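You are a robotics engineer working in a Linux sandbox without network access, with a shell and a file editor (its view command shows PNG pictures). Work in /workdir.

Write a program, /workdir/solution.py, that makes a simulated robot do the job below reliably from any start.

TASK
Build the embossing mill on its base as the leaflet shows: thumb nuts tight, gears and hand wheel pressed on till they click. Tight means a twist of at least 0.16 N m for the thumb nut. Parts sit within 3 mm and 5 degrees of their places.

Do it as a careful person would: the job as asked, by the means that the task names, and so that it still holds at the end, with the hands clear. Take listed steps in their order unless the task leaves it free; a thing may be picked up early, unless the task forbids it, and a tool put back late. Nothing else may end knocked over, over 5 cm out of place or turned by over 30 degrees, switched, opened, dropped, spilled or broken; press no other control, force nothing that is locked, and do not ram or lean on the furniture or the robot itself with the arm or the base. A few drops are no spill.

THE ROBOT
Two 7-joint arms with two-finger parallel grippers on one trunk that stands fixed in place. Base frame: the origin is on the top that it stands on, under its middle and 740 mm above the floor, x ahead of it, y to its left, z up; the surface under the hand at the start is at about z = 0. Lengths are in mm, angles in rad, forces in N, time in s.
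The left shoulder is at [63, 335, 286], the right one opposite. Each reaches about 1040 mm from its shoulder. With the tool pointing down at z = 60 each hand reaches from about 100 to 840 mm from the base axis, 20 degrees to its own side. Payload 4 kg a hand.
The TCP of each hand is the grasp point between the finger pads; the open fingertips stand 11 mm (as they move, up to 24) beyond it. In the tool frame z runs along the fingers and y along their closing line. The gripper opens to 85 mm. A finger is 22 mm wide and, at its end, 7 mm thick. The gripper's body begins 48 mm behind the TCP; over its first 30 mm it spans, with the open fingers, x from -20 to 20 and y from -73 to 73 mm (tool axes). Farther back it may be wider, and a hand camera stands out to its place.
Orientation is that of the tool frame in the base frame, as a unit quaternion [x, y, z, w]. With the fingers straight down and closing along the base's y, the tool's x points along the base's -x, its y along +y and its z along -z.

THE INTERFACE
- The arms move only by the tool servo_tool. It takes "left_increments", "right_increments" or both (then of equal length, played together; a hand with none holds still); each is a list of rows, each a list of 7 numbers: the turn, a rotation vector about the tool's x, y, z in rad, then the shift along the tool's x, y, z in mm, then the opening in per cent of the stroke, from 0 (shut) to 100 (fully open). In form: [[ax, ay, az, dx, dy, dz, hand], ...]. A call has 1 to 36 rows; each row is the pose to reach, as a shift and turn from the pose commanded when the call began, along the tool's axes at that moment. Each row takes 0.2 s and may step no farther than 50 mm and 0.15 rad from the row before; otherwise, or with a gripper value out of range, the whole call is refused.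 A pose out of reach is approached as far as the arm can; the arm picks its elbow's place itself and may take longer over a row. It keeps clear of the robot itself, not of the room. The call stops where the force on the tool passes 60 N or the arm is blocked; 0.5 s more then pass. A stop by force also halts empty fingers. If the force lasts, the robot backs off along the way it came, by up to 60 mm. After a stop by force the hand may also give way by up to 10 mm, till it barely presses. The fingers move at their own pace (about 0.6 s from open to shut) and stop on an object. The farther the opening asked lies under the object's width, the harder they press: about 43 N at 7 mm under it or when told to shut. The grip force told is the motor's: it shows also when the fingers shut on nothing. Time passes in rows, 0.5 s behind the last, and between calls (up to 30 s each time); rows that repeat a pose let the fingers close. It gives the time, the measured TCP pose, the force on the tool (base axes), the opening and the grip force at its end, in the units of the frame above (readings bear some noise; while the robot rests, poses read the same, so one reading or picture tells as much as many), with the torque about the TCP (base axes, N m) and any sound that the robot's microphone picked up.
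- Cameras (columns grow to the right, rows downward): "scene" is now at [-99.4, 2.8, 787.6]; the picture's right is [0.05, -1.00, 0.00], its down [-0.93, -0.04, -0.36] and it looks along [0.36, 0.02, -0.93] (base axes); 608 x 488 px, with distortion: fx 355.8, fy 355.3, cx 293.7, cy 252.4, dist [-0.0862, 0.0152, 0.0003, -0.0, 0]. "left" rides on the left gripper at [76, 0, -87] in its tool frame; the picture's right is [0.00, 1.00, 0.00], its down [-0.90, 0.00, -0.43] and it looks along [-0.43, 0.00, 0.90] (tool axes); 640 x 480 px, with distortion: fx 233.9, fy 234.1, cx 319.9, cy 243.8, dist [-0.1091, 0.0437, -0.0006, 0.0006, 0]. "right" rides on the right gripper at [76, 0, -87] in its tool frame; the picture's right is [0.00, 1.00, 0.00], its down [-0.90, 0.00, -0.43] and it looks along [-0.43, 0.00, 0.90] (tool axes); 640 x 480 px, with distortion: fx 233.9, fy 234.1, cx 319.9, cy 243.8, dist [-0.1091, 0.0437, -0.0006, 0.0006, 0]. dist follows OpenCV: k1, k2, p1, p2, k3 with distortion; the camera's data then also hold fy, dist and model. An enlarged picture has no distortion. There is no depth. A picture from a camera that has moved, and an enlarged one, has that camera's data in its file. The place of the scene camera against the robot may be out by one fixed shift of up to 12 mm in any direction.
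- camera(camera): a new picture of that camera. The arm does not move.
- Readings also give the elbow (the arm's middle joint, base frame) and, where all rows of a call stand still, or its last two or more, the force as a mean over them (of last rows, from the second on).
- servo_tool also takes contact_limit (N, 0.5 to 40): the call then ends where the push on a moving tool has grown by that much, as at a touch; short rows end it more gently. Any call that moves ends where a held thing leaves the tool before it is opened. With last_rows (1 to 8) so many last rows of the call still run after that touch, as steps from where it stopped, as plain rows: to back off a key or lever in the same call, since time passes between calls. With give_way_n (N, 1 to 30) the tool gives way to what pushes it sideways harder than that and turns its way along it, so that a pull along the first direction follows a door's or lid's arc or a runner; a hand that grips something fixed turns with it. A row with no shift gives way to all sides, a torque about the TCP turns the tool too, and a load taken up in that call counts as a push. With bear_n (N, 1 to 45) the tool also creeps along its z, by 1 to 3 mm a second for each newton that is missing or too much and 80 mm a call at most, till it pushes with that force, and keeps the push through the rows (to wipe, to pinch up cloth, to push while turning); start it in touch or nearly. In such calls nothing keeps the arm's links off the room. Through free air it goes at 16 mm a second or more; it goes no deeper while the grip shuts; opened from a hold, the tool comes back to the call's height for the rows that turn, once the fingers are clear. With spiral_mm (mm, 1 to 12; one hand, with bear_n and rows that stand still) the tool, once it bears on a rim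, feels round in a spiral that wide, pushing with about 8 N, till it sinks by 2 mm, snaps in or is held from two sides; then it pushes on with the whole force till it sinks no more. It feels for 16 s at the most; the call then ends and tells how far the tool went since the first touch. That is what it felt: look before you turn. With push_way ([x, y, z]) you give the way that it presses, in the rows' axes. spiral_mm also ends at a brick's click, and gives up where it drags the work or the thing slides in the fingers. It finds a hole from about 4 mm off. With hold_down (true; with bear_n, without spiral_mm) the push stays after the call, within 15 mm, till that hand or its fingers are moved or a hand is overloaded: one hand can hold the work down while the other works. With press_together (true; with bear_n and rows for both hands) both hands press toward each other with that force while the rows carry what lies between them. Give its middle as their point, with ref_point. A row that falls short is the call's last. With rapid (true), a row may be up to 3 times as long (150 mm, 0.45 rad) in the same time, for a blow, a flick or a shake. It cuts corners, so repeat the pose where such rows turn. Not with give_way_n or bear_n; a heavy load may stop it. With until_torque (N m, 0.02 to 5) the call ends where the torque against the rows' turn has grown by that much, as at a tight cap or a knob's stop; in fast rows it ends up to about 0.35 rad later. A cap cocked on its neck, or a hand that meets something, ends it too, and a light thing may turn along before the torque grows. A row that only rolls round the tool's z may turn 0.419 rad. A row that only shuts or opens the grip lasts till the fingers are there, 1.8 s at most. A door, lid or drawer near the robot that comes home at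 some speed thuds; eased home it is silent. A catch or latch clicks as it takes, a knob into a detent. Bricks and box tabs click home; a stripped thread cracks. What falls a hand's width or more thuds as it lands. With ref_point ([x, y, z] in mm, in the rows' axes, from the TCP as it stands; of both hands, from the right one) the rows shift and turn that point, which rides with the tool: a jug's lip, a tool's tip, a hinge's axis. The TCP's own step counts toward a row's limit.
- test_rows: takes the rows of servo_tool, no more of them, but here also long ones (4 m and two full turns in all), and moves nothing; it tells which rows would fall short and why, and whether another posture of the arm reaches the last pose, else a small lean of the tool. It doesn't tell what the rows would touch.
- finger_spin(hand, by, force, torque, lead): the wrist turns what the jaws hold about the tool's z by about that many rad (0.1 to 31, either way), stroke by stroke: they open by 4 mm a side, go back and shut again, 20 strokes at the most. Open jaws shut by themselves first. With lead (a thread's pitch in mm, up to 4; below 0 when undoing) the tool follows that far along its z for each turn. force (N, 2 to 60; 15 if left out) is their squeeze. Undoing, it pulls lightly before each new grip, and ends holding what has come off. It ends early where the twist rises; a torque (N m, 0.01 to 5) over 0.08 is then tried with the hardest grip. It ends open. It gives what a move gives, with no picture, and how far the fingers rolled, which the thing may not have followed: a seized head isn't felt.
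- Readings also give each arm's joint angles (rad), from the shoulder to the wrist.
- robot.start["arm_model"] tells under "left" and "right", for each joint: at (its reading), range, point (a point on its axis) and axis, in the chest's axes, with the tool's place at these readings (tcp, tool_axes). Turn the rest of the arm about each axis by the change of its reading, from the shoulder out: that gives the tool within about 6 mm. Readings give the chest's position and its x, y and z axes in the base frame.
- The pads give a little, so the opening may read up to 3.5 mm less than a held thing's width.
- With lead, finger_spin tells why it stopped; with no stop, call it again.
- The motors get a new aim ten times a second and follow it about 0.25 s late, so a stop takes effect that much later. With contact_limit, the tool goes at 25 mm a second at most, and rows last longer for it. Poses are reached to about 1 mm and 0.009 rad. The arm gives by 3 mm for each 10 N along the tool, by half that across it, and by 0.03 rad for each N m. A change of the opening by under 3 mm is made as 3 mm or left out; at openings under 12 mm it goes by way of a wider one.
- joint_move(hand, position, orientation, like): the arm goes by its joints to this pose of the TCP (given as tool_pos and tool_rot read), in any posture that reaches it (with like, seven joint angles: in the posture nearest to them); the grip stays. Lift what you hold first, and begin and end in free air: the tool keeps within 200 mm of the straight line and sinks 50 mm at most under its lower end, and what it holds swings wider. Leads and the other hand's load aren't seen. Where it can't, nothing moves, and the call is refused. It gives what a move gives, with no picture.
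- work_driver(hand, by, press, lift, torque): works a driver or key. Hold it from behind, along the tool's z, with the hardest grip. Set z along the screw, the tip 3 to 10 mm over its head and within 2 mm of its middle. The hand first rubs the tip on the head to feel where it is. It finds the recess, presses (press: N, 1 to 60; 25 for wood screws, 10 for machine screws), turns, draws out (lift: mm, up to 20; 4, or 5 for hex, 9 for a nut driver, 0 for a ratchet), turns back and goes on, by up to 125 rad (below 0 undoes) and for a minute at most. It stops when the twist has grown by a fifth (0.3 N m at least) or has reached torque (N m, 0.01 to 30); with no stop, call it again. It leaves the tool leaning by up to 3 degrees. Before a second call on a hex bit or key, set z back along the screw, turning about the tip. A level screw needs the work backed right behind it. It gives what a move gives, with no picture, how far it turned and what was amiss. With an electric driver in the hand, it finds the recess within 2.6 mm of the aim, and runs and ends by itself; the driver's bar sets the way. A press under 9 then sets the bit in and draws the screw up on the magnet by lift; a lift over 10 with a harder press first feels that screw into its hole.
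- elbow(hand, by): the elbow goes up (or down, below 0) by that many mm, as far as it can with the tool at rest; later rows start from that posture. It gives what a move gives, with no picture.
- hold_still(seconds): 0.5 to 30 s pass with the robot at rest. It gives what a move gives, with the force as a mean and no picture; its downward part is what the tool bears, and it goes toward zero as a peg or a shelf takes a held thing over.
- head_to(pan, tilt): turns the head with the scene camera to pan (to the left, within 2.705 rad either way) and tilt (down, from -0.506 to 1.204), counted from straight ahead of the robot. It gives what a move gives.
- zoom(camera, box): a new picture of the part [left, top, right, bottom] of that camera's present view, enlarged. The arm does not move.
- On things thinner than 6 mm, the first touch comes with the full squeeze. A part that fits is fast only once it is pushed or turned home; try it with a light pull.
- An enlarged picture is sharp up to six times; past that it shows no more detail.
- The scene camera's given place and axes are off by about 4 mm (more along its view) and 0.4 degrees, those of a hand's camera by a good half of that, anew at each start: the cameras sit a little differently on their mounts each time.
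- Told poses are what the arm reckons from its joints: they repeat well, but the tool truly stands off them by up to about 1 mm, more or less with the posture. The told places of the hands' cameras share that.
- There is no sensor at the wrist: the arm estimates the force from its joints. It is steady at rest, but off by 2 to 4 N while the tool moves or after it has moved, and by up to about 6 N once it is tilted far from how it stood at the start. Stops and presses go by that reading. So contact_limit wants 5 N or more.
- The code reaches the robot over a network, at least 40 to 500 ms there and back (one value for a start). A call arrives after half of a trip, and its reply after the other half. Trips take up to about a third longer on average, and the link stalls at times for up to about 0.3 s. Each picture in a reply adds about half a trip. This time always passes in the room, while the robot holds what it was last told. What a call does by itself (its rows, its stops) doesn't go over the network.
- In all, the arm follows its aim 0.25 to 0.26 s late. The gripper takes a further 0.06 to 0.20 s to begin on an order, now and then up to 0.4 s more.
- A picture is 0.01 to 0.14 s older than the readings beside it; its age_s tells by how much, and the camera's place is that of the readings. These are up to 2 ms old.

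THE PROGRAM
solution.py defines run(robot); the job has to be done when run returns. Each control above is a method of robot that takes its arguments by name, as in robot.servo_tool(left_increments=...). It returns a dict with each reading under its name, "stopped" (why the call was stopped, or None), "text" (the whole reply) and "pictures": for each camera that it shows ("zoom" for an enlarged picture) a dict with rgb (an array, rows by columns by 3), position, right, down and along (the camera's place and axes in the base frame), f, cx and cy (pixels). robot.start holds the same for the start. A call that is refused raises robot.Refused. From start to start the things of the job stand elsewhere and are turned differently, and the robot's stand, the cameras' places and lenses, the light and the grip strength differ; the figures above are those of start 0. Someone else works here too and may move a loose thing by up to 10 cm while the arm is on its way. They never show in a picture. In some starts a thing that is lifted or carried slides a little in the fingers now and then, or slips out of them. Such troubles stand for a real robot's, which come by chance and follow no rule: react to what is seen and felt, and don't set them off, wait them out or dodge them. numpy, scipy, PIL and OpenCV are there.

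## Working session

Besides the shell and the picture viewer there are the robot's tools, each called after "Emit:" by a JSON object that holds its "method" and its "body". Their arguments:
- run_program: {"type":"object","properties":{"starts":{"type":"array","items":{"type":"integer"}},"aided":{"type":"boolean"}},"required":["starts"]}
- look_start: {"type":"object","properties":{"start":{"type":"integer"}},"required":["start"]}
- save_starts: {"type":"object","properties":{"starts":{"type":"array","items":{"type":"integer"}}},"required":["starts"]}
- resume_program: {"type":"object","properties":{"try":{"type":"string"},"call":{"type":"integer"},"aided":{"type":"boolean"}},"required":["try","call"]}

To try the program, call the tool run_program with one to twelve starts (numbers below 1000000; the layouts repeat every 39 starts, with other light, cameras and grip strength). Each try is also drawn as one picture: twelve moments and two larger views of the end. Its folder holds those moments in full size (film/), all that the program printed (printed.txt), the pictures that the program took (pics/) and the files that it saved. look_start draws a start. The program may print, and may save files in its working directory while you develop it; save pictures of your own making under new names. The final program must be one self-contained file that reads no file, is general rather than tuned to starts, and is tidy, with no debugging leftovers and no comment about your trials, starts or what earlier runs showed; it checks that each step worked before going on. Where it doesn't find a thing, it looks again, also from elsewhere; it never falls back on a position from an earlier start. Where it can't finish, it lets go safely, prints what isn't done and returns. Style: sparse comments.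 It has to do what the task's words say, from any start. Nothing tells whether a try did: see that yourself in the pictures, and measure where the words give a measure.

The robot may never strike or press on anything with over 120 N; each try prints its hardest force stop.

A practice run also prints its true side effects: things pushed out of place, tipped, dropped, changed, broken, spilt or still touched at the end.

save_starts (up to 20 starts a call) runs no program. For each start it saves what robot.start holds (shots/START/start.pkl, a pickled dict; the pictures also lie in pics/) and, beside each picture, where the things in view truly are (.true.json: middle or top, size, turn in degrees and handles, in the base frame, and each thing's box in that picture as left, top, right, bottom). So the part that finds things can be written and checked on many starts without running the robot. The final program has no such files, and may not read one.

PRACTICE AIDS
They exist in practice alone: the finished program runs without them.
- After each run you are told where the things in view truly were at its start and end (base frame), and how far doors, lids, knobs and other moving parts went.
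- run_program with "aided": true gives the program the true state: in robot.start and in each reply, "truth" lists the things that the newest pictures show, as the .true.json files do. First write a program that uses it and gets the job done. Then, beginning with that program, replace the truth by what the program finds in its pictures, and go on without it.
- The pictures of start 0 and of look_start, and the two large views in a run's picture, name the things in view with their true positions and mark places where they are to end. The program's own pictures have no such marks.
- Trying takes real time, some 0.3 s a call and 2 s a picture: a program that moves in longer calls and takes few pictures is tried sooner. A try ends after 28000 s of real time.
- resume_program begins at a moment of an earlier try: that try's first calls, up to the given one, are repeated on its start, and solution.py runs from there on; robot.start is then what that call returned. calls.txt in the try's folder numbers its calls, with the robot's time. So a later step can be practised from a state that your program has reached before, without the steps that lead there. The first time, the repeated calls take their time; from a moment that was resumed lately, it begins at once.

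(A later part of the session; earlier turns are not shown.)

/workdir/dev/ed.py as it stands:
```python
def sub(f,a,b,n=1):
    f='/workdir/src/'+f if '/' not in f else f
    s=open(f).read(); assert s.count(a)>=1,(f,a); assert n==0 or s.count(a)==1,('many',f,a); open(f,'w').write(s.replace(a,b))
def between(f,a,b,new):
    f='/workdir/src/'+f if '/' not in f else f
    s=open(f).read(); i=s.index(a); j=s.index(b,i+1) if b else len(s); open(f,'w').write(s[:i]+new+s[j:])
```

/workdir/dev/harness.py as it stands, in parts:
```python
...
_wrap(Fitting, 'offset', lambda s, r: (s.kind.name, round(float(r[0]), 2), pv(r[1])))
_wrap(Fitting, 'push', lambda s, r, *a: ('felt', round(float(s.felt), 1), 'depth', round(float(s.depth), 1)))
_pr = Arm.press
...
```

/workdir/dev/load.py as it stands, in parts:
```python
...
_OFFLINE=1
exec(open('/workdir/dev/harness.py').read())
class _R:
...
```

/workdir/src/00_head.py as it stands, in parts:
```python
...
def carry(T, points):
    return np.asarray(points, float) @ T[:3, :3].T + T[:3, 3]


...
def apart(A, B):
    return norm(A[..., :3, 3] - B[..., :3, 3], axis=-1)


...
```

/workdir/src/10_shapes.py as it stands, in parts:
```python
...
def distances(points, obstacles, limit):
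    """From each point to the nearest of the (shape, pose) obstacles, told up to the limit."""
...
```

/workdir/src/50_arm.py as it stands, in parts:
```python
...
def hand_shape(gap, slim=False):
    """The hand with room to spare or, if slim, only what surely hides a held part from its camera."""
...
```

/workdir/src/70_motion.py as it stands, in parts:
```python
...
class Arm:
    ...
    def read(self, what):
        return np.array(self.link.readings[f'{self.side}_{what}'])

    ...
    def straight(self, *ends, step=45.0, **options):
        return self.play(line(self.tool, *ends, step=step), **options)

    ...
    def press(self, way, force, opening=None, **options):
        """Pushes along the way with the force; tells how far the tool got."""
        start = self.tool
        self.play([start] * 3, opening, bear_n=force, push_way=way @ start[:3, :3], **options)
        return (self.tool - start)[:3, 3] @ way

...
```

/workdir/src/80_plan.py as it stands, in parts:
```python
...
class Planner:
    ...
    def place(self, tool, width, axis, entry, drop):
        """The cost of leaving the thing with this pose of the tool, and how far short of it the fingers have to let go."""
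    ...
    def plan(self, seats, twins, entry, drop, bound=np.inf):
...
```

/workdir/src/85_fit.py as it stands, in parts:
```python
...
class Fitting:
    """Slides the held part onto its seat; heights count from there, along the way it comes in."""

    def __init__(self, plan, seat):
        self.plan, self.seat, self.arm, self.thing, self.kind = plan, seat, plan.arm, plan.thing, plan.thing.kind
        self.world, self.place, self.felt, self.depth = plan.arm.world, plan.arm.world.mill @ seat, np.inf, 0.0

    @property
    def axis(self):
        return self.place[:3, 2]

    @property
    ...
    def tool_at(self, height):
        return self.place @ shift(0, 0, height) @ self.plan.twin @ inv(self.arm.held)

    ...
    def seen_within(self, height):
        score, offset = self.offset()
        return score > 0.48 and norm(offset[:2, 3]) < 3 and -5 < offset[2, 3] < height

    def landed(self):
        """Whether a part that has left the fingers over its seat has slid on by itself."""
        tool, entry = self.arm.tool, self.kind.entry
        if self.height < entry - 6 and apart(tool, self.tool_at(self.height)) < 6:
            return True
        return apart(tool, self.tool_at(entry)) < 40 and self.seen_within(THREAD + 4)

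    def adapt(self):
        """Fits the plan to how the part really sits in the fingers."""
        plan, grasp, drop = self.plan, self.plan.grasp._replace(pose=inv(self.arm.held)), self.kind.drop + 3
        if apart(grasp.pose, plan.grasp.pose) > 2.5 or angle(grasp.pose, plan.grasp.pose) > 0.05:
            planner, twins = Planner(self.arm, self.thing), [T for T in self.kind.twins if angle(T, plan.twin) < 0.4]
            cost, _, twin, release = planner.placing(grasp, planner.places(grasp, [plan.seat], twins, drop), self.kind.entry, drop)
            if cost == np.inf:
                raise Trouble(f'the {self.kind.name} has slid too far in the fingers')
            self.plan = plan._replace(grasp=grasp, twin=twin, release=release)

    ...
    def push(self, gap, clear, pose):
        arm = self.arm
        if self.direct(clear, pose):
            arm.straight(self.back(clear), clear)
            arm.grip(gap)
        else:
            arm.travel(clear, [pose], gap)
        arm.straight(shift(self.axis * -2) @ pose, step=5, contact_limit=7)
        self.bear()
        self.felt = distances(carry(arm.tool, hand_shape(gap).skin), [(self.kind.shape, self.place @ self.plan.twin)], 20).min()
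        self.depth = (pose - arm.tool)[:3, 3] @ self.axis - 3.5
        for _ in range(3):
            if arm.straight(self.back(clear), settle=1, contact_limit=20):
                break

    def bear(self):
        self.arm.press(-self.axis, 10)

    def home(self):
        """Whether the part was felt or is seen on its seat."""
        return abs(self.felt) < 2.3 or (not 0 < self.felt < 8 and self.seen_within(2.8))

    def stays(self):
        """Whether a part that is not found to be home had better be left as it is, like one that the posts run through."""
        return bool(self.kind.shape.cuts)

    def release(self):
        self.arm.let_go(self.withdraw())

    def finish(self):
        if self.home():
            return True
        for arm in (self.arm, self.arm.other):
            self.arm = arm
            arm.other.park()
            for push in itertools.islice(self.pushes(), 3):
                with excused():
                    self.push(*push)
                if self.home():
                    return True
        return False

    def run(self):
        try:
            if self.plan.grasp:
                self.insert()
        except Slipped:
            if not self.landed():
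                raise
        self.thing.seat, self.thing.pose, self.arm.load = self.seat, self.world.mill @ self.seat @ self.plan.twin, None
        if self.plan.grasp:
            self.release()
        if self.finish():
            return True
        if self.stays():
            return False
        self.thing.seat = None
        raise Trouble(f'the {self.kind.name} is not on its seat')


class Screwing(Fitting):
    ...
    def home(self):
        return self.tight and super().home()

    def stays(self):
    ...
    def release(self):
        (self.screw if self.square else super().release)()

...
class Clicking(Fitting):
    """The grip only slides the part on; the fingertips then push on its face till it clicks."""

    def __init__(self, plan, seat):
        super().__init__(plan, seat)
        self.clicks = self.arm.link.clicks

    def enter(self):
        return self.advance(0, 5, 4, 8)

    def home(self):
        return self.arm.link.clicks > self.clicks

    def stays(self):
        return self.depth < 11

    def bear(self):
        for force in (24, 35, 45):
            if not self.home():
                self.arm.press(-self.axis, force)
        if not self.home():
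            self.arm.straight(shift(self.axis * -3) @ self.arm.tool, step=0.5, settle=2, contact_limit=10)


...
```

View /workdir/runs/039_start173/film.png

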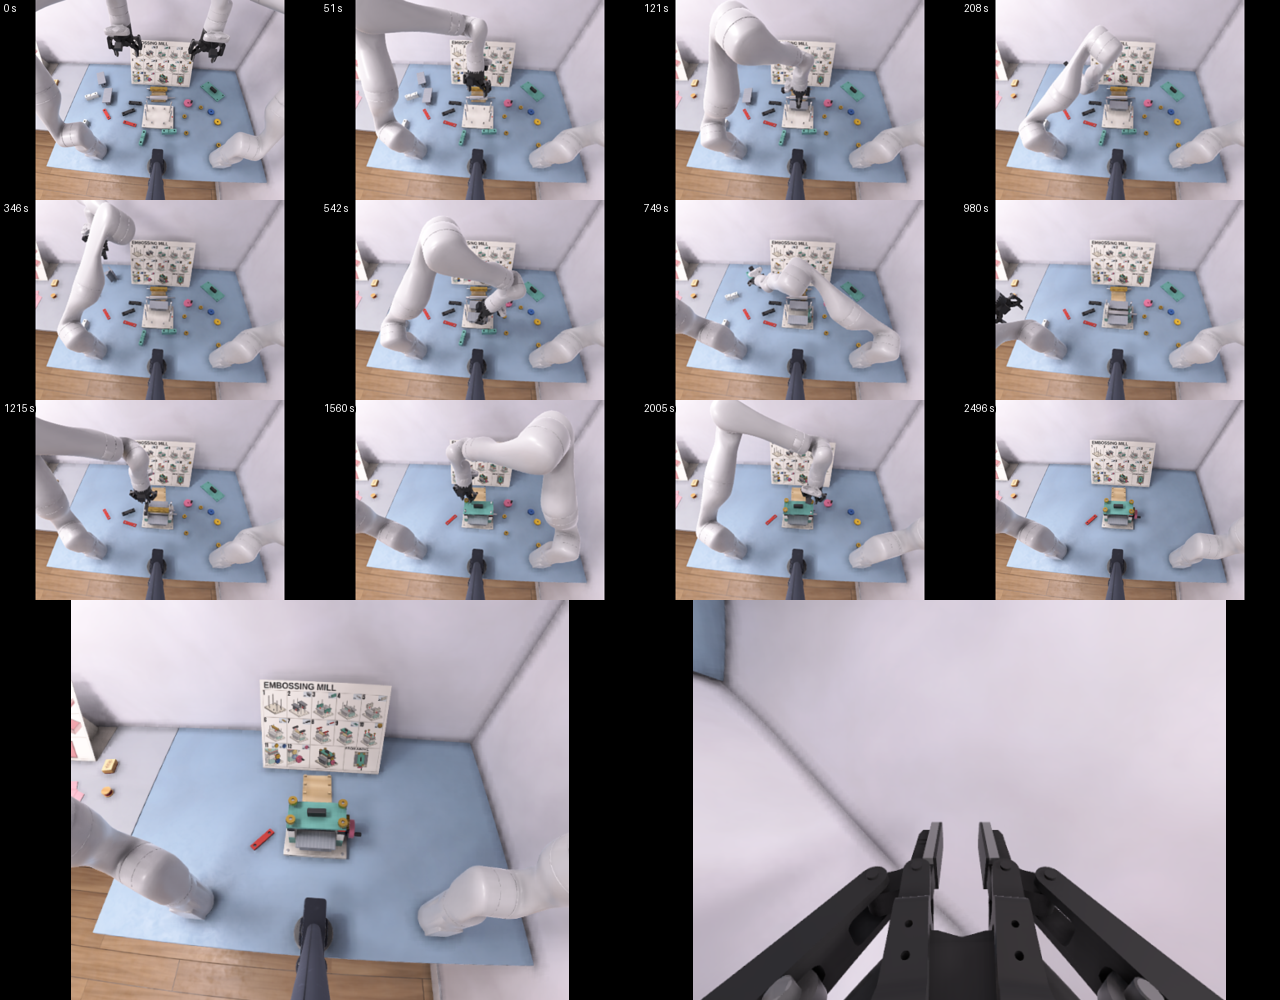

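```bash
cd /workdir; sed -n 1,138p src/40_detect.py; sed -n 1,60p src/20_vision.py
```

```text
# ---------------------------------------------------------------- finding things

# Ranges of lightness, redness and blueness, as logarithms of the ratio to the bench top's own colour.
COLOURS = {
    'bench': ((-0.9, 0.3), (-0.05, 0.05), (-0.04, 0.05)),
    'white': ((0.15, 1.2), (0.07, 0.22), (-0.24, -0.09)),
    'grey': ((-0.25, 0.42), (0.09, 0.22), (-0.16, -0.04)),
    'steel': ((-0.35, 1.3), (0.09, 0.24), (-0.2, -0.04)),
    'wood': ((-0.3, 0.5), (0.22, 0.3), (-0.4, -0.28)),
    'black': ((-2.5, -0.2), (0.09, 0.25), (-0.18, -0.02)),
    'green': ((-0.9, 0.5), (-0.55, -0.15), (-0.3, -0.08)),
    'red': ((-1.8, 0.0), (0.75, 1.8), (-0.35, -0.03)),
    'brass': ((-0.9, 0.4), (0.22, 0.5), (-1.3, -0.5)),
    'yellow': ((-0.3, 0.7), (0.2, 0.55), (-1.9, -0.6)),
    'blue': ((-1.2, 0.0), (-0.7, -0.15), (0.22, 0.8)),
    'pink': ((-0.9, 0.3), (0.5, 1.1), (0.03, 0.4)),
}


def shades(rgb):
    log = np.log(rgb + 8)
    return np.stack([log[..., 1], log[..., 0] - log[..., 1], log[..., 2] - log[..., 1]], -1)


def paint(mask, view, corners, value):
    if (carry(inv(view.pose), corners)[:, 2] > 5).any():
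        pixels = np.clip(view.project(corners), -2e4, 2e4)
        cv2.fillConvexPoly(mask, cv2.convexHull(np.round(pixels * 4).astype(np.int32)), value, shift=2)


class Colours:
    """Tells for each pixel of a view how well it goes with each colour."""

    def __init__(self, view, over_bench):
        self.view, self.over_bench, self.masks = view, over_bench, {}
        shade = shades(view.image)
        some = shade[self.free(0) > 0][::7] if self.free(0).sum() > 500 else shade[::5, ::5].reshape(-1, 3)
        blueness = some[:, 2] - some[:, 1]
        shade -= np.median(some[blueness >= min(np.median(blueness), np.percentile(blueness, 85) - 0.05)], 0)
        miss = {}
        for name, ranges in COLOURS.items():
            lo, hi = np.array(ranges, np.float32).T
            off = np.maximum(np.maximum(lo - shade, shade - hi), 0) / np.float32([0.12, 0.035, 0.035])
            miss[name] = norm(off, axis=-1)
        for name in ('white', 'grey', 'steel'):
            # Where the picture is clipped, the pale colours look alike.
            miss[name] *= np.clip((250 - view.image.min(-1)) / 12, 0, 1)
        least = np.min(list(miss.values()), 0)
        self.fits = {name: np.exp(-(m - least) ** 2) for name, m in miss.items()}
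        self.fits['plate'], self.fits['white'] = self.fits['white'], self.fits['white'] * self.paler(shade)

    def paler(self, shade):
        """How clearly each pixel is paler than the bench round it, which glare can bleach too."""
        pale = np.clip(128 + 150 * (shade @ np.float32([1, 1, -1])) * self.free(0), 0, 255)
        zoom = 0.15 * norm(self.view.ground(self.view.size / 2, 0) - self.view.eye) / self.view.f
        small = cv2.resize(np.uint8(pale), tuple(np.clip(self.view.size * zoom, 4, 300).astype(int)), interpolation=cv2.INTER_AREA)
        around = cv2.resize(cv2.medianBlur(small, 15), tuple(self.view.size))
        return np.where(self.free(0) > 0, np.clip((pale - around) / 12, 0, 1), 1)

    def free(self, height):
        """The pixels through which a thing of this height on the bench could be seen."""
        level = int(np.ceil(height / 20)) * 20
        if level not in self.masks:
            pixels = np.stack(np.meshgrid(*[spaced(4, n - 5, 5) for n in self.view.size]), -1)
            points = self.view.ground(pixels.reshape(-1, 2), level)
            seen = self.over_bench(points)
            seen[seen] = self.view.shows(points[seen])
            self.masks[level] = cv2.resize(np.float32(seen.reshape(pixels.shape[:2])), tuple(self.view.size), interpolation=cv2.INTER_NEAREST)
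        return self.masks[level]

    def layers(self, kind, free):
        return cv2.merge([self.fits[kind.colour], free, free * (1 - self.fits[kind.trim])])

    def stencil(self, shape, pose, zoom, corner, size):
        """Weights over the painted faces, the bare ends and the band round the outline, in a window of the shrunken view."""
        window = self.view.window(zoom, corner)
        faces, whole = np.zeros((2, size, size), np.uint8)
        for solid in sorted(shape.solids, key=lambda s: carry(pose, s.mid)[2]):
            corners = carry(pose, solid.corners())
            paint(whole, window, corners, 1)
            paint(faces, window, corners, int(solid.painted))
            if solid.painted:
                on_side = solid.axis is not None and abs(pose[2, solid.axis]) < 0.7
                paint(faces, window, corners[(corners[:, 2] > corners[:, 2].max() - 3) | on_side], 4)
        band = cv2.dilate(whole, np.ones((7, 7), np.uint8)) - whole
        return [np.float32(m / max(m.sum(), 1)) for m in (faces, whole * (faces == 0), band)]

    def matches(self, kind, rest, near, reach):
        """Poses in which the part, lying in this rest, would explain the patches of its colour; the best first."""
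        view, shape = self.view, kind.shape
        middle, free = carry(rest, shape.mid), self.free(kind.height(rest))
        span = 2 * pi if kind.rest_of(rest) else kind.span
        zoom = min(1.0, norm(near - view.eye) / view.f / np.clip(shape.radius / 30, 1.0, 2.5))
        layers = cv2.resize(self.layers(kind, free), None, fx=zoom, fy=zoom, interpolation=cv2.INTER_AREA)
        rows, columns = np.nonzero(cv2.blur(layers[..., 0] * layers[..., 1], (5, 5)) > 0.8)
        spots = view.ground((np.c_[columns, rows] + 0.5) / zoom - 0.5, middle[2])
        spots = spots[norm(spots[:, :2] - near[:2], axis=1) < reach]
        cell, yaws, found = max(50.0, shape.radius), spaced(0, span, max(0.1, 8 / shape.radius)), []
        while len(spots):
            spot = spots[norm(spots - spots[0], axis=1) < cell].mean(0)
            spots = spots[1:][norm(spots[1:] - spot, axis=1) > cell]
            scale = zoom * view.f / ((spot - view.eye) @ view.pose[:3, 2])
            half, play = int(1.3 * shape.radius * scale) + 6, int(cell * scale)
            corner = np.round((view.project(spot) + 0.5) * zoom - 0.5).astype(int) - half
            hit, seen, wrong = cv2.split(cv2.warpAffine(layers, np.c_[np.eye(2), play - corner], (2 * (half + play) + 1,) * 2))
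            hit = hit * seen + (0.2 + 0.5 * hit) * (1 - seen)
            scores = []
            for yaw in yaws:
                faces, ends, band = self.stencil(shape, shift(spot * (1, 1, 0)) @ turn(Z * yaw) @ rest, zoom, corner, 2 * half + 1)
                score = cv2.matchTemplate(hit, faces - band, cv2.TM_CCORR)
                scores.append(score - 0.3 * cv2.matchTemplate(wrong, ends, cv2.TM_CCORR) if ends.any() else score)
            best, which = np.max(scores, 0), np.argmax(scores, 0)
            while best.max() > 0.25:
                row, column = np.unravel_index(best.argmax(), best.shape)
                place = view.ground(view.project(spot) + (np.array([column, row]) - play) / zoom, middle[2])
                found.append((best[row, column], place, yaws[which[row, column]]))
                cv2.circle(best, (int(column), int(row)), int(max(20, 0.6 * shape.radius) * scale), 0, -1)
        distinct = []
        for score, place, yaw in sorted(found, key=lambda f: -f[0]):
            if all(norm(place - other) > max(20, 0.6 * shape.radius) for _, other, _ in distinct):
                distinct.append((score, place, yaw))
        return [(score, shift(place * (1, 1, 0)) @ turn(Z * yaw) @ rest) for score, place, yaw in distinct]

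    def score(self, kind, pose):
        """How well the colour fills the outline and stops at it, and the share of the part that is in sight."""
        view, shape = self.view, kind.shape
        spot, free = carry(pose, shape.mid), self.free(kind.height(pose))
        zoom = min(1.0, norm(spot - view.eye) / view.f / 1.2)
        half = int(1.3 * shape.radius * zoom * view.f / max((spot - view.eye) @ view.pose[:3, 2], 60)) + 6
        corner = np.round((view.project(spot) + 0.5) * zoom - 0.5).astype(int) - half
        faces, ends, band = self.stencil(shape, pose, zoom, corner, 2 * half + 1)
        M = np.c_[zoom * np.eye(2), (zoom - 1) / 2 - corner]
        hit, seen, wrong = cv2.split(cv2.warpAffine(self.layers(kind, free), M, faces.shape))
        share = (seen * faces).sum()
        inside, outside = (hit * seen * faces).sum() / max(share, 0.01), (hit * (0.6 + 0.4 * seen) * band).sum()
        return inside - outside - 0.3 * (wrong * ends).sum(), share


# ---------------------------------------------------------------- pictures

def camera_frame(picture):
    axes = np.array([picture['right'], picture['down'], picture['along']]).T
    return frame(Rotation.from_matrix(axes).as_matrix(), picture['position'])


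class View:
    """An enlarged (so undistorted) picture, and the things known to stand in its way."""

    def __init__(self, picture, correction=np.eye(4), blockers=()):
        self.told = camera_frame(picture)
        self.pose = self.told @ correction
        self.f, self.centre = picture['f'], np.array([picture['cx'], picture['cy']])
        self.image = cv2.GaussianBlur(picture['rgb'].astype(np.float32), (0, 0), 0.8)
        self.size = np.array(self.image.shape[1::-1])
        self.blockers = list(blockers)

    @property
    def eye(self):
        return self.pose[:3, 3]

    def project(self, points):
        c = (points - self.eye) @ self.pose[:3, :3]
        return self.f * c[..., :2] / np.maximum(c[..., 2:], 1.0) + self.centre

    def ground(self, pixels, height):
        rays = ((pixels - self.centre) / self.f) @ self.pose[:3, :2].T + self.pose[:3, 2]
        return self.eye + rays * (height - self.eye[2]) / np.minimum(rays[..., 2:], -0.02)

    def window(self, zoom, corner):
        part = copy.copy(self)
        part.f, part.centre = self.f * zoom, (self.centre + 0.5) * zoom - 0.5 - corner
        return part

    def sample(self, pixels):
        return cv2.remap(self.image, pixels.astype(np.float32), None, cv2.INTER_LINEAR, borderMode=cv2.BORDER_REPLICATE)

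    def shows(self, points, others=()):
        pixels = self.project(points)
        seen = ((pixels > 3) & (pixels < self.size - 4)).all(1)
        for shape, pose in [*self.blockers, *others]:
            index = np.flatnonzero(seen)
            if len(index):
                local = inv(pose)
                seen[index] = ~shape.hides(carry(local, points[index]), carry(local, self.eye), 0.5)
        return seen


def find_edges(view, shape, pose, reach, others=()):
    """For each visible edge point: the picture's edge within reach (mm) across it, and how clear that is."""
    edges = shape.outline(carry(inv(pose), view.eye))
    edges = edges[view.shows(carry(pose, edges[:, :3]), others)]
    scale = view.f / norm(carry(pose, shape.mid) - view.eye)
    pixels = view.project(carry(pose, edges[:, :3]))
    along = view.project(carry(pose, edges[:, :3] + 0.1 * edges[:, 3:])) - pixels
    keep = norm(along, axis=1) > 0.02 * scale
    points, pixels, along = edges[keep, :3], pixels[keep], unit(along[keep])
```

```bash
cd /workdir; cat > /tmp/e5.py <<'EOF'
exec(open('/workdir/dev/ed.py').read())
sub('85_fit.py', "self.world, self.place, self.felt, self.depth = plan.arm.world, plan.arm.world.mill @ seat, np.inf, 0.0",
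 "self.world, self.place, self.felt, self.slipped = plan.arm.world, plan.arm.world.mill @ seat, np.inf, False")
sub('85_fit.py', '''    """Slides the held part onto its seat; heights count from there, along the way it comes in."""
''', '''    """Slides the held part onto its seat; heights count from there, along the way it comes in."""
    yields = 5.5
''')
between('85_fit.py', '    def landed(self):', '    def adapt(self):', '''    def entered(self):
        """Whether the part was so far in that it slides on by itself."""
        return self.height < self.kind.entry - 6 and apart(self.arm.tool, self.tool_at(self.height)) < 6

''')
between('85_fit.py', '        self.felt = distances(carry(arm.tool', '        for _ in range(3):\n            if arm.straight(self.back', '''        self.felt = self.touch(carry(arm.tool, hand_shape(gap).skin))
''')
sub('85_fit.py', '''    def bear(self):
        self.arm.press(-self.axis, 10)
''', '''    def touch(self, hand):
        """The height at which the part would just touch the hand."""
        part = [(self.kind.shape, self.place @ self.plan.twin)]
        return next((h for h in np.arange(-30, 20, 0.5) if distances(hand - h * self.axis, part, 1).min() < 0), np.inf)

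    def bear(self):
        self.arm.press(-self.axis, 10)
''')
between('85_fit.py', '    def home(self):\n        """Whether the part was felt', '    def release(self):', '''    def missing(self):
        return self.felt < -self.yields

    def home(self):
        """Whether the part was felt on its seat, or was brought there and is seen there."""
        return abs(self.felt) < 2.3 or not (self.slipped or self.missing() or 0 < self.felt < 8) and self.seen_within(2.8)

    def stays(self):
        """Whether a part that is not found to be home had better be left as it is, like one that the posts run through."""
        return bool(self.kind.shape.cuts) and not self.missing()

''')
sub('85_fit.py', '''                if self.home():
                    return True
        return False

    def run(self):''', '''                if (home := self.home()) or self.missing():
                    return home
        return False

    def run(self):''')
sub('85_fit.py', '''            if not self.landed():
                raise
''', '''            self.slipped = True
            if not self.entered():
                raise
''')
sub('85_fit.py', '''    def stays(self):
        return self.depth < 11

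''', '')
sub('85_fit.py', '''push on its face till it clicks."""
''', '''push on its face till it clicks."""
    yields = 11.0
''')
sub('/workdir/dev/harness.py', "('felt', round(float(s.felt), 1), 'depth', round(float(s.depth), 1))", "('felt', round(float(s.felt), 1))")
EOF
python3 /tmp/e5.py; sed -n '/    def push(self/,/^class Screwing/p' src/85_fit.py; grep -n "def distances" -A14 src/10_shapes.py; for r in runs/03[3-9]*; do awk -v r=$r '/=====/{s=$0} /push \(.felt/{ if (s !~ /gear|wheel/) {sub(/.*===== /,"",s); sub(/.*felt., */,""); print r, s, $0}}' $r/log.txt; done
```

```text
    def push(self, gap, clear, pose):
        arm = self.arm
        if self.direct(clear, pose):
            arm.straight(self.back(clear), clear)
            arm.grip(gap)
        else:
            arm.travel(clear, [pose], gap)
        arm.straight(shift(self.axis * -2) @ pose, step=5, contact_limit=7)
        self.bear()
        self.felt = self.touch(carry(arm.tool, hand_shape(gap).skin))
        for _ in range(3):
            if arm.straight(self.back(clear), settle=1, contact_limit=20):
                break

    def touch(self, hand):
        """The height at which the part would just touch the hand."""
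        part = [(self.kind.shape, self.place @ self.plan.twin)]
        return next((h for h in np.arange(-30, 20, 0.5) if distances(hand - h * self.axis, part, 1).min() < 0), np.inf)

    def bear(self):
        self.arm.press(-self.axis, 10)

    def missing(self):
        return self.felt < -self.yields

    def home(self):
        """Whether the part was felt on its seat, or was brought there and is seen there."""
        return abs(self.felt) < 2.3 or not (self.slipped or self.missing() or 0 < self.felt < 8) and self.seen_within(2.8)

    def stays(self):
        """Whether a part that is not found to be home had better be left as it is, like one that the posts run through."""
        return bool(self.kind.shape.cuts) and not self.missing()

    def release(self):
        self.arm.let_go(self.withdraw())

    def finish(self):
        if self.home():
            return True
        for arm in (self.arm, self.arm.other):
            self.arm = arm
            arm.other.park()
            for push in itertools.islice(self.pushes(), 3):
                with excused():
                    self.push(*push)
                if (home := self.home()) or self.missing():
                    return home
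        return False

    def run(self):
        try:
            if self.plan.grasp:
                self.insert()
        except Slipped:
            self.slipped = True
            if not self.entered():
                raise
        self.thing.seat, self.thing.pose, self.arm.load = self.seat, self.world.mill @ self.seat @ self.plan.twin, None
        if self.plan.grasp:
            self.release()
        if self.finish():
            return True
        if self.stays():
            return False
        self.thing.seat = None
        raise Trouble(f'the {self.kind.name} is not on its seat')


class Screwing(Fitting):
127:def distances(points, obstacles, limit):
128-    """From each point to the nearest of the (shape, pose) obstacles, told up to the limit."""
129-    flat = np.ascontiguousarray(points.reshape(-1, 3).T)
130-    least, lo, hi = np.full(flat.shape[1], float(limit)), flat.min(1, initial=np.inf), flat.max(1, initial=-np.inf)
131-    poses = np.array([pose for _, pose in obstacles]).reshape(-1, 4, 4)
132-    mids, halves = (np.array([getattr(shape.box, a) for shape, _ in obstacles]).reshape(-1, 3, 1) for a in ('mid', 'half'))
133-    centres, extents = poses[:, :3, 3] + (poses[:, :3, :3] @ mids)[..., 0], (np.abs(poses[:, :3, :3]) @ halves)[..., 0] + limit
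134-    for i in np.flatnonzero(((centres + extents > lo) & (centres - extents < hi)).all(1)):
135-        local = poses[i, :3, :3].T @ (flat - poses[i, :3, 3:])
136-        x, y, z = np.abs(local - mids[i]) < halves[i] + limit
137-        near = np.flatnonzero(x & y & z)
138-        if len(near):
139-            least[near] = np.minimum(least[near], obstacles[i][0].distance(local[:, near].T))
140-    return least.reshape(points.shape[:-1])
141-
runs/037_start130 5 plain roller -2.8) (8.5s)
runs/037_start133 6 white bearing -1.5) (15.2s)
runs/039_start158 11 pressure pad -0.9) (24.3s)
runs/039_start160 13 top bridge -0.5) (27.6s)
runs/039_start167 5 plain roller 5.5) (16.0s)
runs/039_start167 5 plain roller 7.4) (13.7s)
runs/039_start167 5 plain roller 6.2) (17.1s)
runs/039_start167 5 plain roller 0.8) (13.2s)
runs/039_start173 11 pressure pad -2.4) (7.6s)
runs/039_start173 11 pressure pad -3.5) (21.3s)
runs/039_start173 11 pressure pad -3.4) (18.8s)
```

```bash
cd /workdir; cat > /tmp/e6.py <<'EOF'
exec(open('/workdir/dev/ed.py').read())
sub('85_fit.py', "    yields = 5.5\n", "")
sub('85_fit.py', "    yields = 11.0\n", "")
sub('85_fit.py', "        return self.felt < -self.yields\n", '''        """Whether the fingers went on through the part's place."""
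        return self.felt < -min(self.kind.shape.box.hi[2] - 2.5, 11)
''')
sub('85_fit.py', "        return self.tight and super().home()\n", "        return self.tight and self.seen_within(2.8)\n")
EOF
python3 /tmp/e6.py; sed -n '/^class Screwing/,$p' src/85_fit.py; dev/l 039_start173 575 583 200; dev/l 039_start167 120 160 160 | grep -v " sv "; grep -l "left the fingers" runs/0[23]*/log.txt | wc -l
```

```text
class Screwing(Fitting):
    tight = False

    def enter(self):
        """A nut that is on its post stops where the thread begins."""
        return self.advance(1.5, THREAD + 3, 3, 6) and self.height > THREAD / 2

    @property
    def square(self):
        """Whether the fingers hold the nut so that they can spin it."""
        grasp = inv(self.arm.held)
        tips = carry(grasp, fingertip(self.arm.gap) * Z)
        return self.arm.gap > self.plan.grasp.width - 4 and grasp[2, 2] < -0.9993 and norm(tips[:2]) < 3 and 3 < tips[2] < 11

    def take_square(self):
        width, found = NUT.pinches[0].width, []
        grasp = Grasp(0, shift(0, 0, NUT.bare + fingertip(width)) @ upright(0), width)
        for arm in (self.arm, self.arm.other):
            planner = Planner(arm, self.thing)
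            cost, _, twin, _ = planner.placing(grasp, planner.places(grasp, [self.plan.seat], NUT.twins, 0), NUT.entry, 0)
            found.append((cost + 2 * arm.parked, arm, twin))
        cost, arm, twin = min(found, key=lambda f: f[0])
        if cost == np.inf:
            raise Trouble('no hand can spin the nut')
        self.arm, self.plan, arm.held = arm, self.plan._replace(grasp=grasp, twin=twin), inv(grasp.pose)
        arm.other.park()
        arm.travel(self.tool_at(NUT.entry + HOVER), [self.tool_at(0)], width + 12)
        self.sight_seat()
        arm.straight(self.tool_at(NUT.entry + HOVER), self.tool_at(THREAD), contact_limit=9)
        arm.grip(width - 11)

    def spin(self, by):
        """Turns the nut on; tells whether it met the twist."""
        reply = self.arm.link('finger_spin', hand=self.arm.side, by=by, lead=PITCH, torque=TWIST)
        self.arm.opening = self.arm.gap
        return 'twist' in str(reply['stopped'])

    def screw(self):
        self.arm.press(-self.axis, 5)
        self.tight = any(self.spin(4 * pi) and self.spin(pi / 2) for _ in range(7))
        spun = carry(inv(self.place) @ self.arm.tool, fingertip(self.arm.gap) * Z)
        self.place = self.place @ shift(*spun[:2], 0)
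        self.arm.straight(shift(self.withdraw()) @ self.arm.tool, settle=1)

    def home(self):
        return self.tight and self.seen_within(2.8)

    def stays(self):
        return self.tight or self.seen_within(THREAD + 4)

    def release(self):
        (self.screw if self.square else super().release)()

    def finish(self):
        for _ in range(3):
            if self.home():
                return True
            if not self.stays():
                break
            with excused():
                self.take_square()
                self.screw()
        return self.home()


class Clicking(Fitting):
    """The grip only slides the part on; the fingertips then push on its face till it clicks."""

    def __init__(self, plan, seat):
        super().__init__(plan, seat)
        self.clicks = self.arm.link.clicks

    def enter(self):
        return self.advance(0, 5, 4, 8)

    def home(self):
        return self.arm.link.clicks > self.clicks

    def bear(self):
        for force in (24, 35, 45):
            if not self.home():
                self.arm.press(-self.axis, force)
        if not self.home():
            self.arm.straight(shift(self.axis * -3) @ self.arm.tool, step=0.5, settle=2, contact_limit=10)


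FITTINGS = {NUT: Screwing, YELLOW_GEAR: Clicking, BLUE_GEAR: Clicking, WHEEL: Clicking}
575 sight_load 0.94 moved [-0.03 1.12 -0.14] [-0.02 -0.75 0.15] at [-0.03 1.12 22. ]
576 sv right 5 {} [251.3, 164.8, 160.5] gap 20.2 F [0.4, -0.3, 0.4]  
577 sv right 5 {} [280.2, 118.2, 183.6] gap 20.2 F [0.0, -0.4, -0.5]  
578 sv right 4 {} [289.7, 101.3, 191.5] gap 20.2 F [-0.1, -1.8, -0.3]  
579 sv right 4 {} [297.0, 81.6, 200.0] gap 34.6 F [-0.1, -1.7, 1.5]  HEARD thud
579 PRINT DROP 12/15 [ -0. 70. 178.]
580 sv right 1 {'cl': 40} [297.0, 81.7, 199.9] gap 8.6 F [-0.2, -1.6, 1.5]  
581 offset ('pressure pad', 0.53, ([ 0.07, -1.47, -1.33, 0.17, 0.05, -0.1 ])) (1.1s)
582 sv right 1 {'cl': 40} [297.0, 81.6, 199.9] gap 15.5 F [0.0, -1.7, 1.6]  
583 sv right 2 {} [297.3, 81.1, 187.6] gap 15.5 F [0.1, -1.7, 0.1]  
121 sight_load 0.62 moved [ 0.6 0.83 -0.68] [0. 0.57 0.17] at [ 0.6 0.79 20.52]
123 sight_load 0.65 moved [-0.28 -0.3 0.65] [ 0.04 -0.8 -0.08] at [ 0.32 0.49 21.18]
124 sight_seat (([ 0.21, -0.55, 0.71, -0.11, 0.05, 0.02]), 'part', ([-0.56, 0.6 , 38.75, 0.95, -0.15, -0.04])) (5.4s)
126 advance (True, ((18.387776167256284), 24.5, 4, 8), 'part', ([-0.1 , -0.63, 17.61, -0.35, -0.48, -0.04])) (4.5s)
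126 advance (True, ((18.387776167256284), 24.5, 45, 15), 'part', ([-0.1 , -0.63, 17.61, -0.35, -0.48, -0.04])) (0.0s)
129 offset ('plain roller', 0.49, ([ 0.13, 0.79, 7.71, -1.68, -0. , -0.11])) (1.8s)
133 pressed 0.6 moment [-0.04 -0.28 0.13]
135 push ('felt', 5.5) (16.0s)
139 pressed 0.3 moment [ 0.06 -0.09 0.04]
140 push ('felt', 7.4) (13.7s)
144 pressed 0.3 moment [-0.12 -0.08 0.03]
145 push ('felt', 6.2) (17.1s)
149 pressed 6.7 moment [-0.04 0.09 0.05]
150 push ('felt', 0.8) (13.2s)
150 RESULT True
150 CKPT p5 call 150
150 ===== 6 white bearing
150 choose ('white bearing', 'left', 3.34, 'grasp', ([ 0.01, -0. , 44.59, 0. , -179.97, -0. ]), 'tilt', 0, 'open', (36.0), 'rel', 0.0, ([ 0., 70., 54.])) (1.7s)
153 update 14 [('white bearing', 539.0, 505.4, 20.3, 162, 'r0t0', 1.65)]
153 choose ('white bearing', 'left', 2.04, 'grasp', ([ 0.01, 0. , 44.59, 0. , -179.97, -0. ]), 'tilt', 0, 'open', (36.0), 'rel', 0.0, ([ 0., 70., 54.])) (0.3s)
157 sight_load 0.91 moved [-0.21 1.08 0.79] [-0.12 -0.09 -0.07] at [-0.21 1.08 25.38]
160 sight_load 0.89 moved [-0.13 -0.42 -0.12] [ 0.01 -0.32 -0.03] at [-0.35 0.66 25.25]
60
```

```bash
cd /workdir && ls && cp -r src bak/src_043 && cat src/85_fit.py
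```

```text
__pycache__
bak
dev
pics
runs
shots
solution.py
src
start0
view


# ---------------------------------------------------------------- seating a part

class Fitting:
    """Slides the held part onto its seat; heights count from there, along the way it comes in."""

    def __init__(self, plan, seat):
        self.plan, self.seat, self.arm, self.thing, self.kind = plan, seat, plan.arm, plan.thing, plan.thing.kind
        self.world, self.place, self.felt, self.slipped = plan.arm.world, plan.arm.world.mill @ seat, np.inf, False

    @property
    def axis(self):
        return self.place[:3, 2]

    @property
    def height(self):
        return (inv(self.place) @ self.arm.tool @ self.arm.held @ inv(self.plan.twin))[2, 3]

    def tool_at(self, height):
        return self.place @ shift(0, 0, height) @ self.plan.twin @ inv(self.arm.held)

    def sight_seat(self):
        """The seat as this hand sees it from here, which takes out the arm's own small errors."""
        view = self.arm.look(carry(self.world.mill, BASE.shape.corners), mill=False)
        others = self.world.built[1:] + [self.thing.body]
        mill = fit_pose([view], BASE.shape, self.world.mill, [1, 1, 0.7, 0.002, 0.002, 0.004], [2.5, 2, 1.5, 1, 0.6], others=others)
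        self.place = mill @ self.seat

    def advance(self, target, slack, step, force):
        """Goes down to the target, feeling round for the way where the part stands on an edge above the slack."""
        for feel in (True, True, False):
            if self.height > target + 1:
                free = self.height > self.kind.entry + 1
                goal = self.tool_at(target) if free else shift(self.axis * (target - self.height)) @ self.arm.tool
                self.arm.straight(*[self.tool_at(self.kind.entry + 0.5)] * bool(free), goal, step=step, contact_limit=force)
            if self.height < slack:
                return True
            if feel:
                self.arm.press(-self.axis, 9, spiral_mm=3)
        return False

    def enter(self):
        end, slack = self.plan.release + 0.4, max(self.plan.release, self.kind.drop) + 2.5
        first = max(end, self.kind.entry - 20)
        return self.advance(first, max(first + 2.5, slack), 4, 8) and self.advance(end, slack, 45, 15)

    def withdraw(self):
        return self.axis * (self.kind.entry + HOVER - self.height)

    def offset(self):
        """How far from its seat the part is seen to be."""
        shape, thing, found = self.kind.shape, self.thing, []
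        view = self.arm.look(thing.surround(1.4), mill=False)
        others, seated = [body for body in self.world.built if body[1] is not thing.pose], self.place @ self.plan.twin
        for height in (0, 4, 9, 15):
            pose = fit_pose([view], shape, shift(self.axis * height) @ seated, [1, 1, 2, 0.02, 0.02, 0.01], [2.5, 2, 1.5, 1, 0.6], self.place, others)
            found.append((edge_score(view, shape, pose, others)[0] - 0.04 * (height > 0), pose))
        score, pose = max(found, key=lambda f: f[0])
        return score, inv(self.place) @ pose @ inv(self.plan.twin)

    def seen_within(self, height):
        score, offset = self.offset()
        return score > 0.48 and norm(offset[:2, 3]) < 3 and -5 < offset[2, 3] < height

    def entered(self):
        """Whether the part was so far in that it slides on by itself."""
        return self.height < self.kind.entry - 6 and apart(self.arm.tool, self.tool_at(self.height)) < 6

    def adapt(self):
        """Fits the plan to how the part really sits in the fingers."""
        plan, grasp, drop = self.plan, self.plan.grasp._replace(pose=inv(self.arm.held)), self.kind.drop + 3
        if apart(grasp.pose, plan.grasp.pose) > 2.5 or angle(grasp.pose, plan.grasp.pose) > 0.05:
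            planner, twins = Planner(self.arm, self.thing), [T for T in self.kind.twins if angle(T, plan.twin) < 0.4]
            cost, _, twin, release = planner.placing(grasp, planner.places(grasp, [plan.seat], twins, drop), self.kind.entry, drop)
            if cost == np.inf:
                raise Trouble(f'the {self.kind.name} has slid too far in the fingers')
            self.plan = plan._replace(grasp=grasp, twin=twin, release=release)

    def insert(self):
        arm, kind, free = self.arm, self.kind, False
        self.adapt()
        for _ in range(4):
            if not free:
                arm.travel(self.tool_at(kind.entry + HOVER), [self.tool_at(self.plan.release)])
            arm.sight_load()
            self.adapt()
            self.sight_seat()
            over, near, down = (self.tool_at(height) for height in (kind.entry + HOVER, kind.entry + 5, self.plan.release))
            if free := arm.router().follow(arm.q, line(arm.tool, over, down), 7) is not None:
                arm.straight(over, near, settle=1)
                if self.enter():
                    return
                arm.straight(shift(self.withdraw()) @ arm.tool, settle=1)
        raise Trouble(f'the {kind.name} does not go onto its seat')

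    def pushes(self):
        """Openings and tool poses that bring the fingertips near the middle of the part's face, as the tool is turned and otherwise."""
        arm, shape, seat = self.arm, self.kind.shape, self.world.mill @ self.seat
        face = shape.solids[0].hi[2] if self.kind.round else shape.box.hi[2]
        others = [seat @ turn(Z * roll) @ turn(Y * (pi + tilt)) for roll in spaced(0, 2 * pi, 0.4) for tilt in (0, 0.4, -0.4, 0.75, -0.75)]
        for T in [arm.tool] + sorted((T for T in others if T[2, 2] < 0.05), key=lambda T: angle(T, arm.tool) + T[:3, 2] @ self.axis):
            turned, found, obstacles = frame(T[:3, :3]), [], arm.obstacles()
            for gap, x, y in itertools.product((16, 24, 0), (0, 3, -3, 6, -6), (0, 3, -3, 6, -6)):
                tips = carry(turned, [(side, 0, fingertip(gap)) for side in (-11, 11)])
                leading = np.average(tips, 0, np.exp(-tips @ self.axis))
                aside = np.cross(self.axis, np.cross(carry(turned, (x, y, 0)), self.axis))
                pose = shift(carry(seat, (face + 3.5) * Z) - leading + aside) @ turned
                room = min(sweep_room(hand_shape(gap).skin, [shift(self.axis * h) @ pose for h in (0, 6, 12, 20, 28)], obstacles, 5))
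                on_shaft_end = self.kind.round * max(6 - np.hypot(x, max(gap / 2 - abs(y), 0)), 0)
                if room > 1:
                    cost = np.hypot(x, y) / 3 + 0.4 * on_shaft_end + 3 * max(2.2 - room, 0) + 0.02 * abs(gap - 16)
                    found.append((cost, gap, self.place @ inv(seat) @ pose))
            for _, gap, pose in sorted(found, key=lambda f: f[0])[:4:2]:
                clear = shift(self.axis * (max(shape.box.hi[2], self.kind.entry) - 6)) @ pose
                if self.direct(clear, pose) or Router(arm, gap, obstacles).landings(clear, [pose]):
                    yield gap, clear, pose

    def back(self, clear):
        return shift(self.axis * max((clear - self.arm.tool)[:3, 3] @ self.axis, 0)) @ self.arm.tool

    def direct(self, clear, pose):
        """Whether the hand can go over to the push as it stands, with the elbow free."""
        arm = self.arm
        return angle(arm.tool, pose) < 0.05 and arm.router().follow(arm.q, line(arm.tool, self.back(clear), clear, pose)) is not None

    def push(self, gap, clear, pose):
        arm = self.arm
        if self.direct(clear, pose):
            arm.straight(self.back(clear), clear)
            arm.grip(gap)
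        else:
            arm.travel(clear, [pose], gap)
        arm.straight(shift(self.axis * -2) @ pose, step=5, contact_limit=7)
        self.bear()
        self.felt = self.touch(carry(arm.tool, hand_shape(gap).skin))
        for _ in range(3):
            if arm.straight(self.back(clear), settle=1, contact_limit=20):
                break

    def touch(self, hand):
        """The height at which the part would just touch the hand."""
        part = [(self.kind.shape, self.place @ self.plan.twin)]
        return next((h for h in np.arange(-30, 20, 0.5) if distances(hand - h * self.axis, part, 1).min() < 0), np.inf)

    def bear(self):
        self.arm.press(-self.axis, 10)

    def missing(self):
        """Whether the fingers went on through the part's place."""
        return self.felt < -min(self.kind.shape.box.hi[2] - 2.5, 11)

    def home(self):
        """Whether the part was felt on its seat, or was brought there and is seen there."""
        return abs(self.felt) < 2.3 or not (self.slipped or self.missing() or 0 < self.felt < 8) and self.seen_within(2.8)

    def stays(self):
        """Whether a part that is not found to be home had better be left as it is, like one that the posts run through."""
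        return bool(self.kind.shape.cuts) and not self.missing()

    def release(self):
        self.arm.let_go(self.withdraw())

    def finish(self):
        if self.home():
            return True
        for arm in (self.arm, self.arm.other):
            self.arm = arm
            arm.other.park()
            for push in itertools.islice(self.pushes(), 3):
                with excused():
                    self.push(*push)
                if (home := self.home()) or self.missing():
                    return home
        return False

    def run(self):
        try:
            if self.plan.grasp:
                self.insert()
        except Slipped:
            self.slipped = True
            if not self.entered():
                raise
        self.thing.seat, self.thing.pose, self.arm.load = self.seat, self.world.mill @ self.seat @ self.plan.twin, None
        if self.plan.grasp:
            self.release()
        if self.finish():
            return True
        if self.stays():
            return False
        self.thing.seat = None
        raise Trouble(f'the {self.kind.name} is not on its seat')


class Screwing(Fitting):
    tight = False

    def enter(self):
        """A nut that is on its post stops where the thread begins."""
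        return self.advance(1.5, THREAD + 3, 3, 6) and self.height > THREAD / 2

    @property
    def square(self):
        """Whether the fingers hold the nut so that they can spin it."""
        grasp = inv(self.arm.held)
        tips = carry(grasp, fingertip(self.arm.gap) * Z)
        return self.arm.gap > self.plan.grasp.width - 4 and grasp[2, 2] < -0.9993 and norm(tips[:2]) < 3 and 3 < tips[2] < 11

    def take_square(self):
        width, found = NUT.pinches[0].width, []
        grasp = Grasp(0, shift(0, 0, NUT.bare + fingertip(width)) @ upright(0), width)
        for arm in (self.arm, self.arm.other):
            planner = Planner(arm, self.thing)
            cost, _, twin, _ = planner.placing(grasp, planner.places(grasp, [self.plan.seat], NUT.twins, 0), NUT.entry, 0)
            found.append((cost + 2 * arm.parked, arm, twin))
        cost, arm, twin = min(found, key=lambda f: f[0])
        if cost == np.inf:
            raise Trouble('no hand can spin the nut')
        self.arm, self.plan, arm.held = arm, self.plan._replace(grasp=grasp, twin=twin), inv(grasp.pose)
        arm.other.park()
        arm.travel(self.tool_at(NUT.entry + HOVER), [self.tool_at(0)], width + 12)
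        self.sight_seat()
        arm.straight(self.tool_at(NUT.entry + HOVER), self.tool_at(THREAD), contact_limit=9)
        arm.grip(width - 11)

    def spin(self, by):
        """Turns the nut on; tells whether it met the twist."""
        reply = self.arm.link('finger_spin', hand=self.arm.side, by=by, lead=PITCH, torque=TWIST)
        self.arm.opening = self.arm.gap
        return 'twist' in str(reply['stopped'])

    def screw(self):
        self.arm.press(-self.axis, 5)
        self.tight = any(self.spin(4 * pi) and self.spin(pi / 2) for _ in range(7))
        spun = carry(inv(self.place) @ self.arm.tool, fingertip(self.arm.gap) * Z)
        self.place = self.place @ shift(*spun[:2], 0)
        self.arm.straight(shift(self.withdraw()) @ self.arm.tool, settle=1)

    def home(self):
        return self.tight and self.seen_within(2.8)

    def stays(self):
        return self.tight or self.seen_within(THREAD + 4)

    def release(self):
        (self.screw if self.square else super().release)()

    def finish(self):
        for _ in range(3):
            if self.home():
                return True
            if not self.stays():
                break
            with excused():
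                self.take_square()
                self.screw()
        return self.home()


class Clicking(Fitting):
    """The grip only slides the part on; the fingertips then push on its face till it clicks."""

    def __init__(self, plan, seat):
        super().__init__(plan, seat)
        self.clicks = self.arm.link.clicks

    def enter(self):
        return self.advance(0, 5, 4, 8)

    def home(self):
        return self.arm.link.clicks > self.clicks

    def bear(self):
        for force in (24, 35, 45):
            if not self.home():
                self.arm.press(-self.axis, force)
        if not self.home():
            self.arm.straight(shift(self.axis * -3) @ self.arm.tool, step=0.5, settle=2, contact_limit=10)


FITTINGS = {NUT: Screwing, YELLOW_GEAR: Clicking, BLUE_GEAR: Clicking, WHEEL: Clicking}
```

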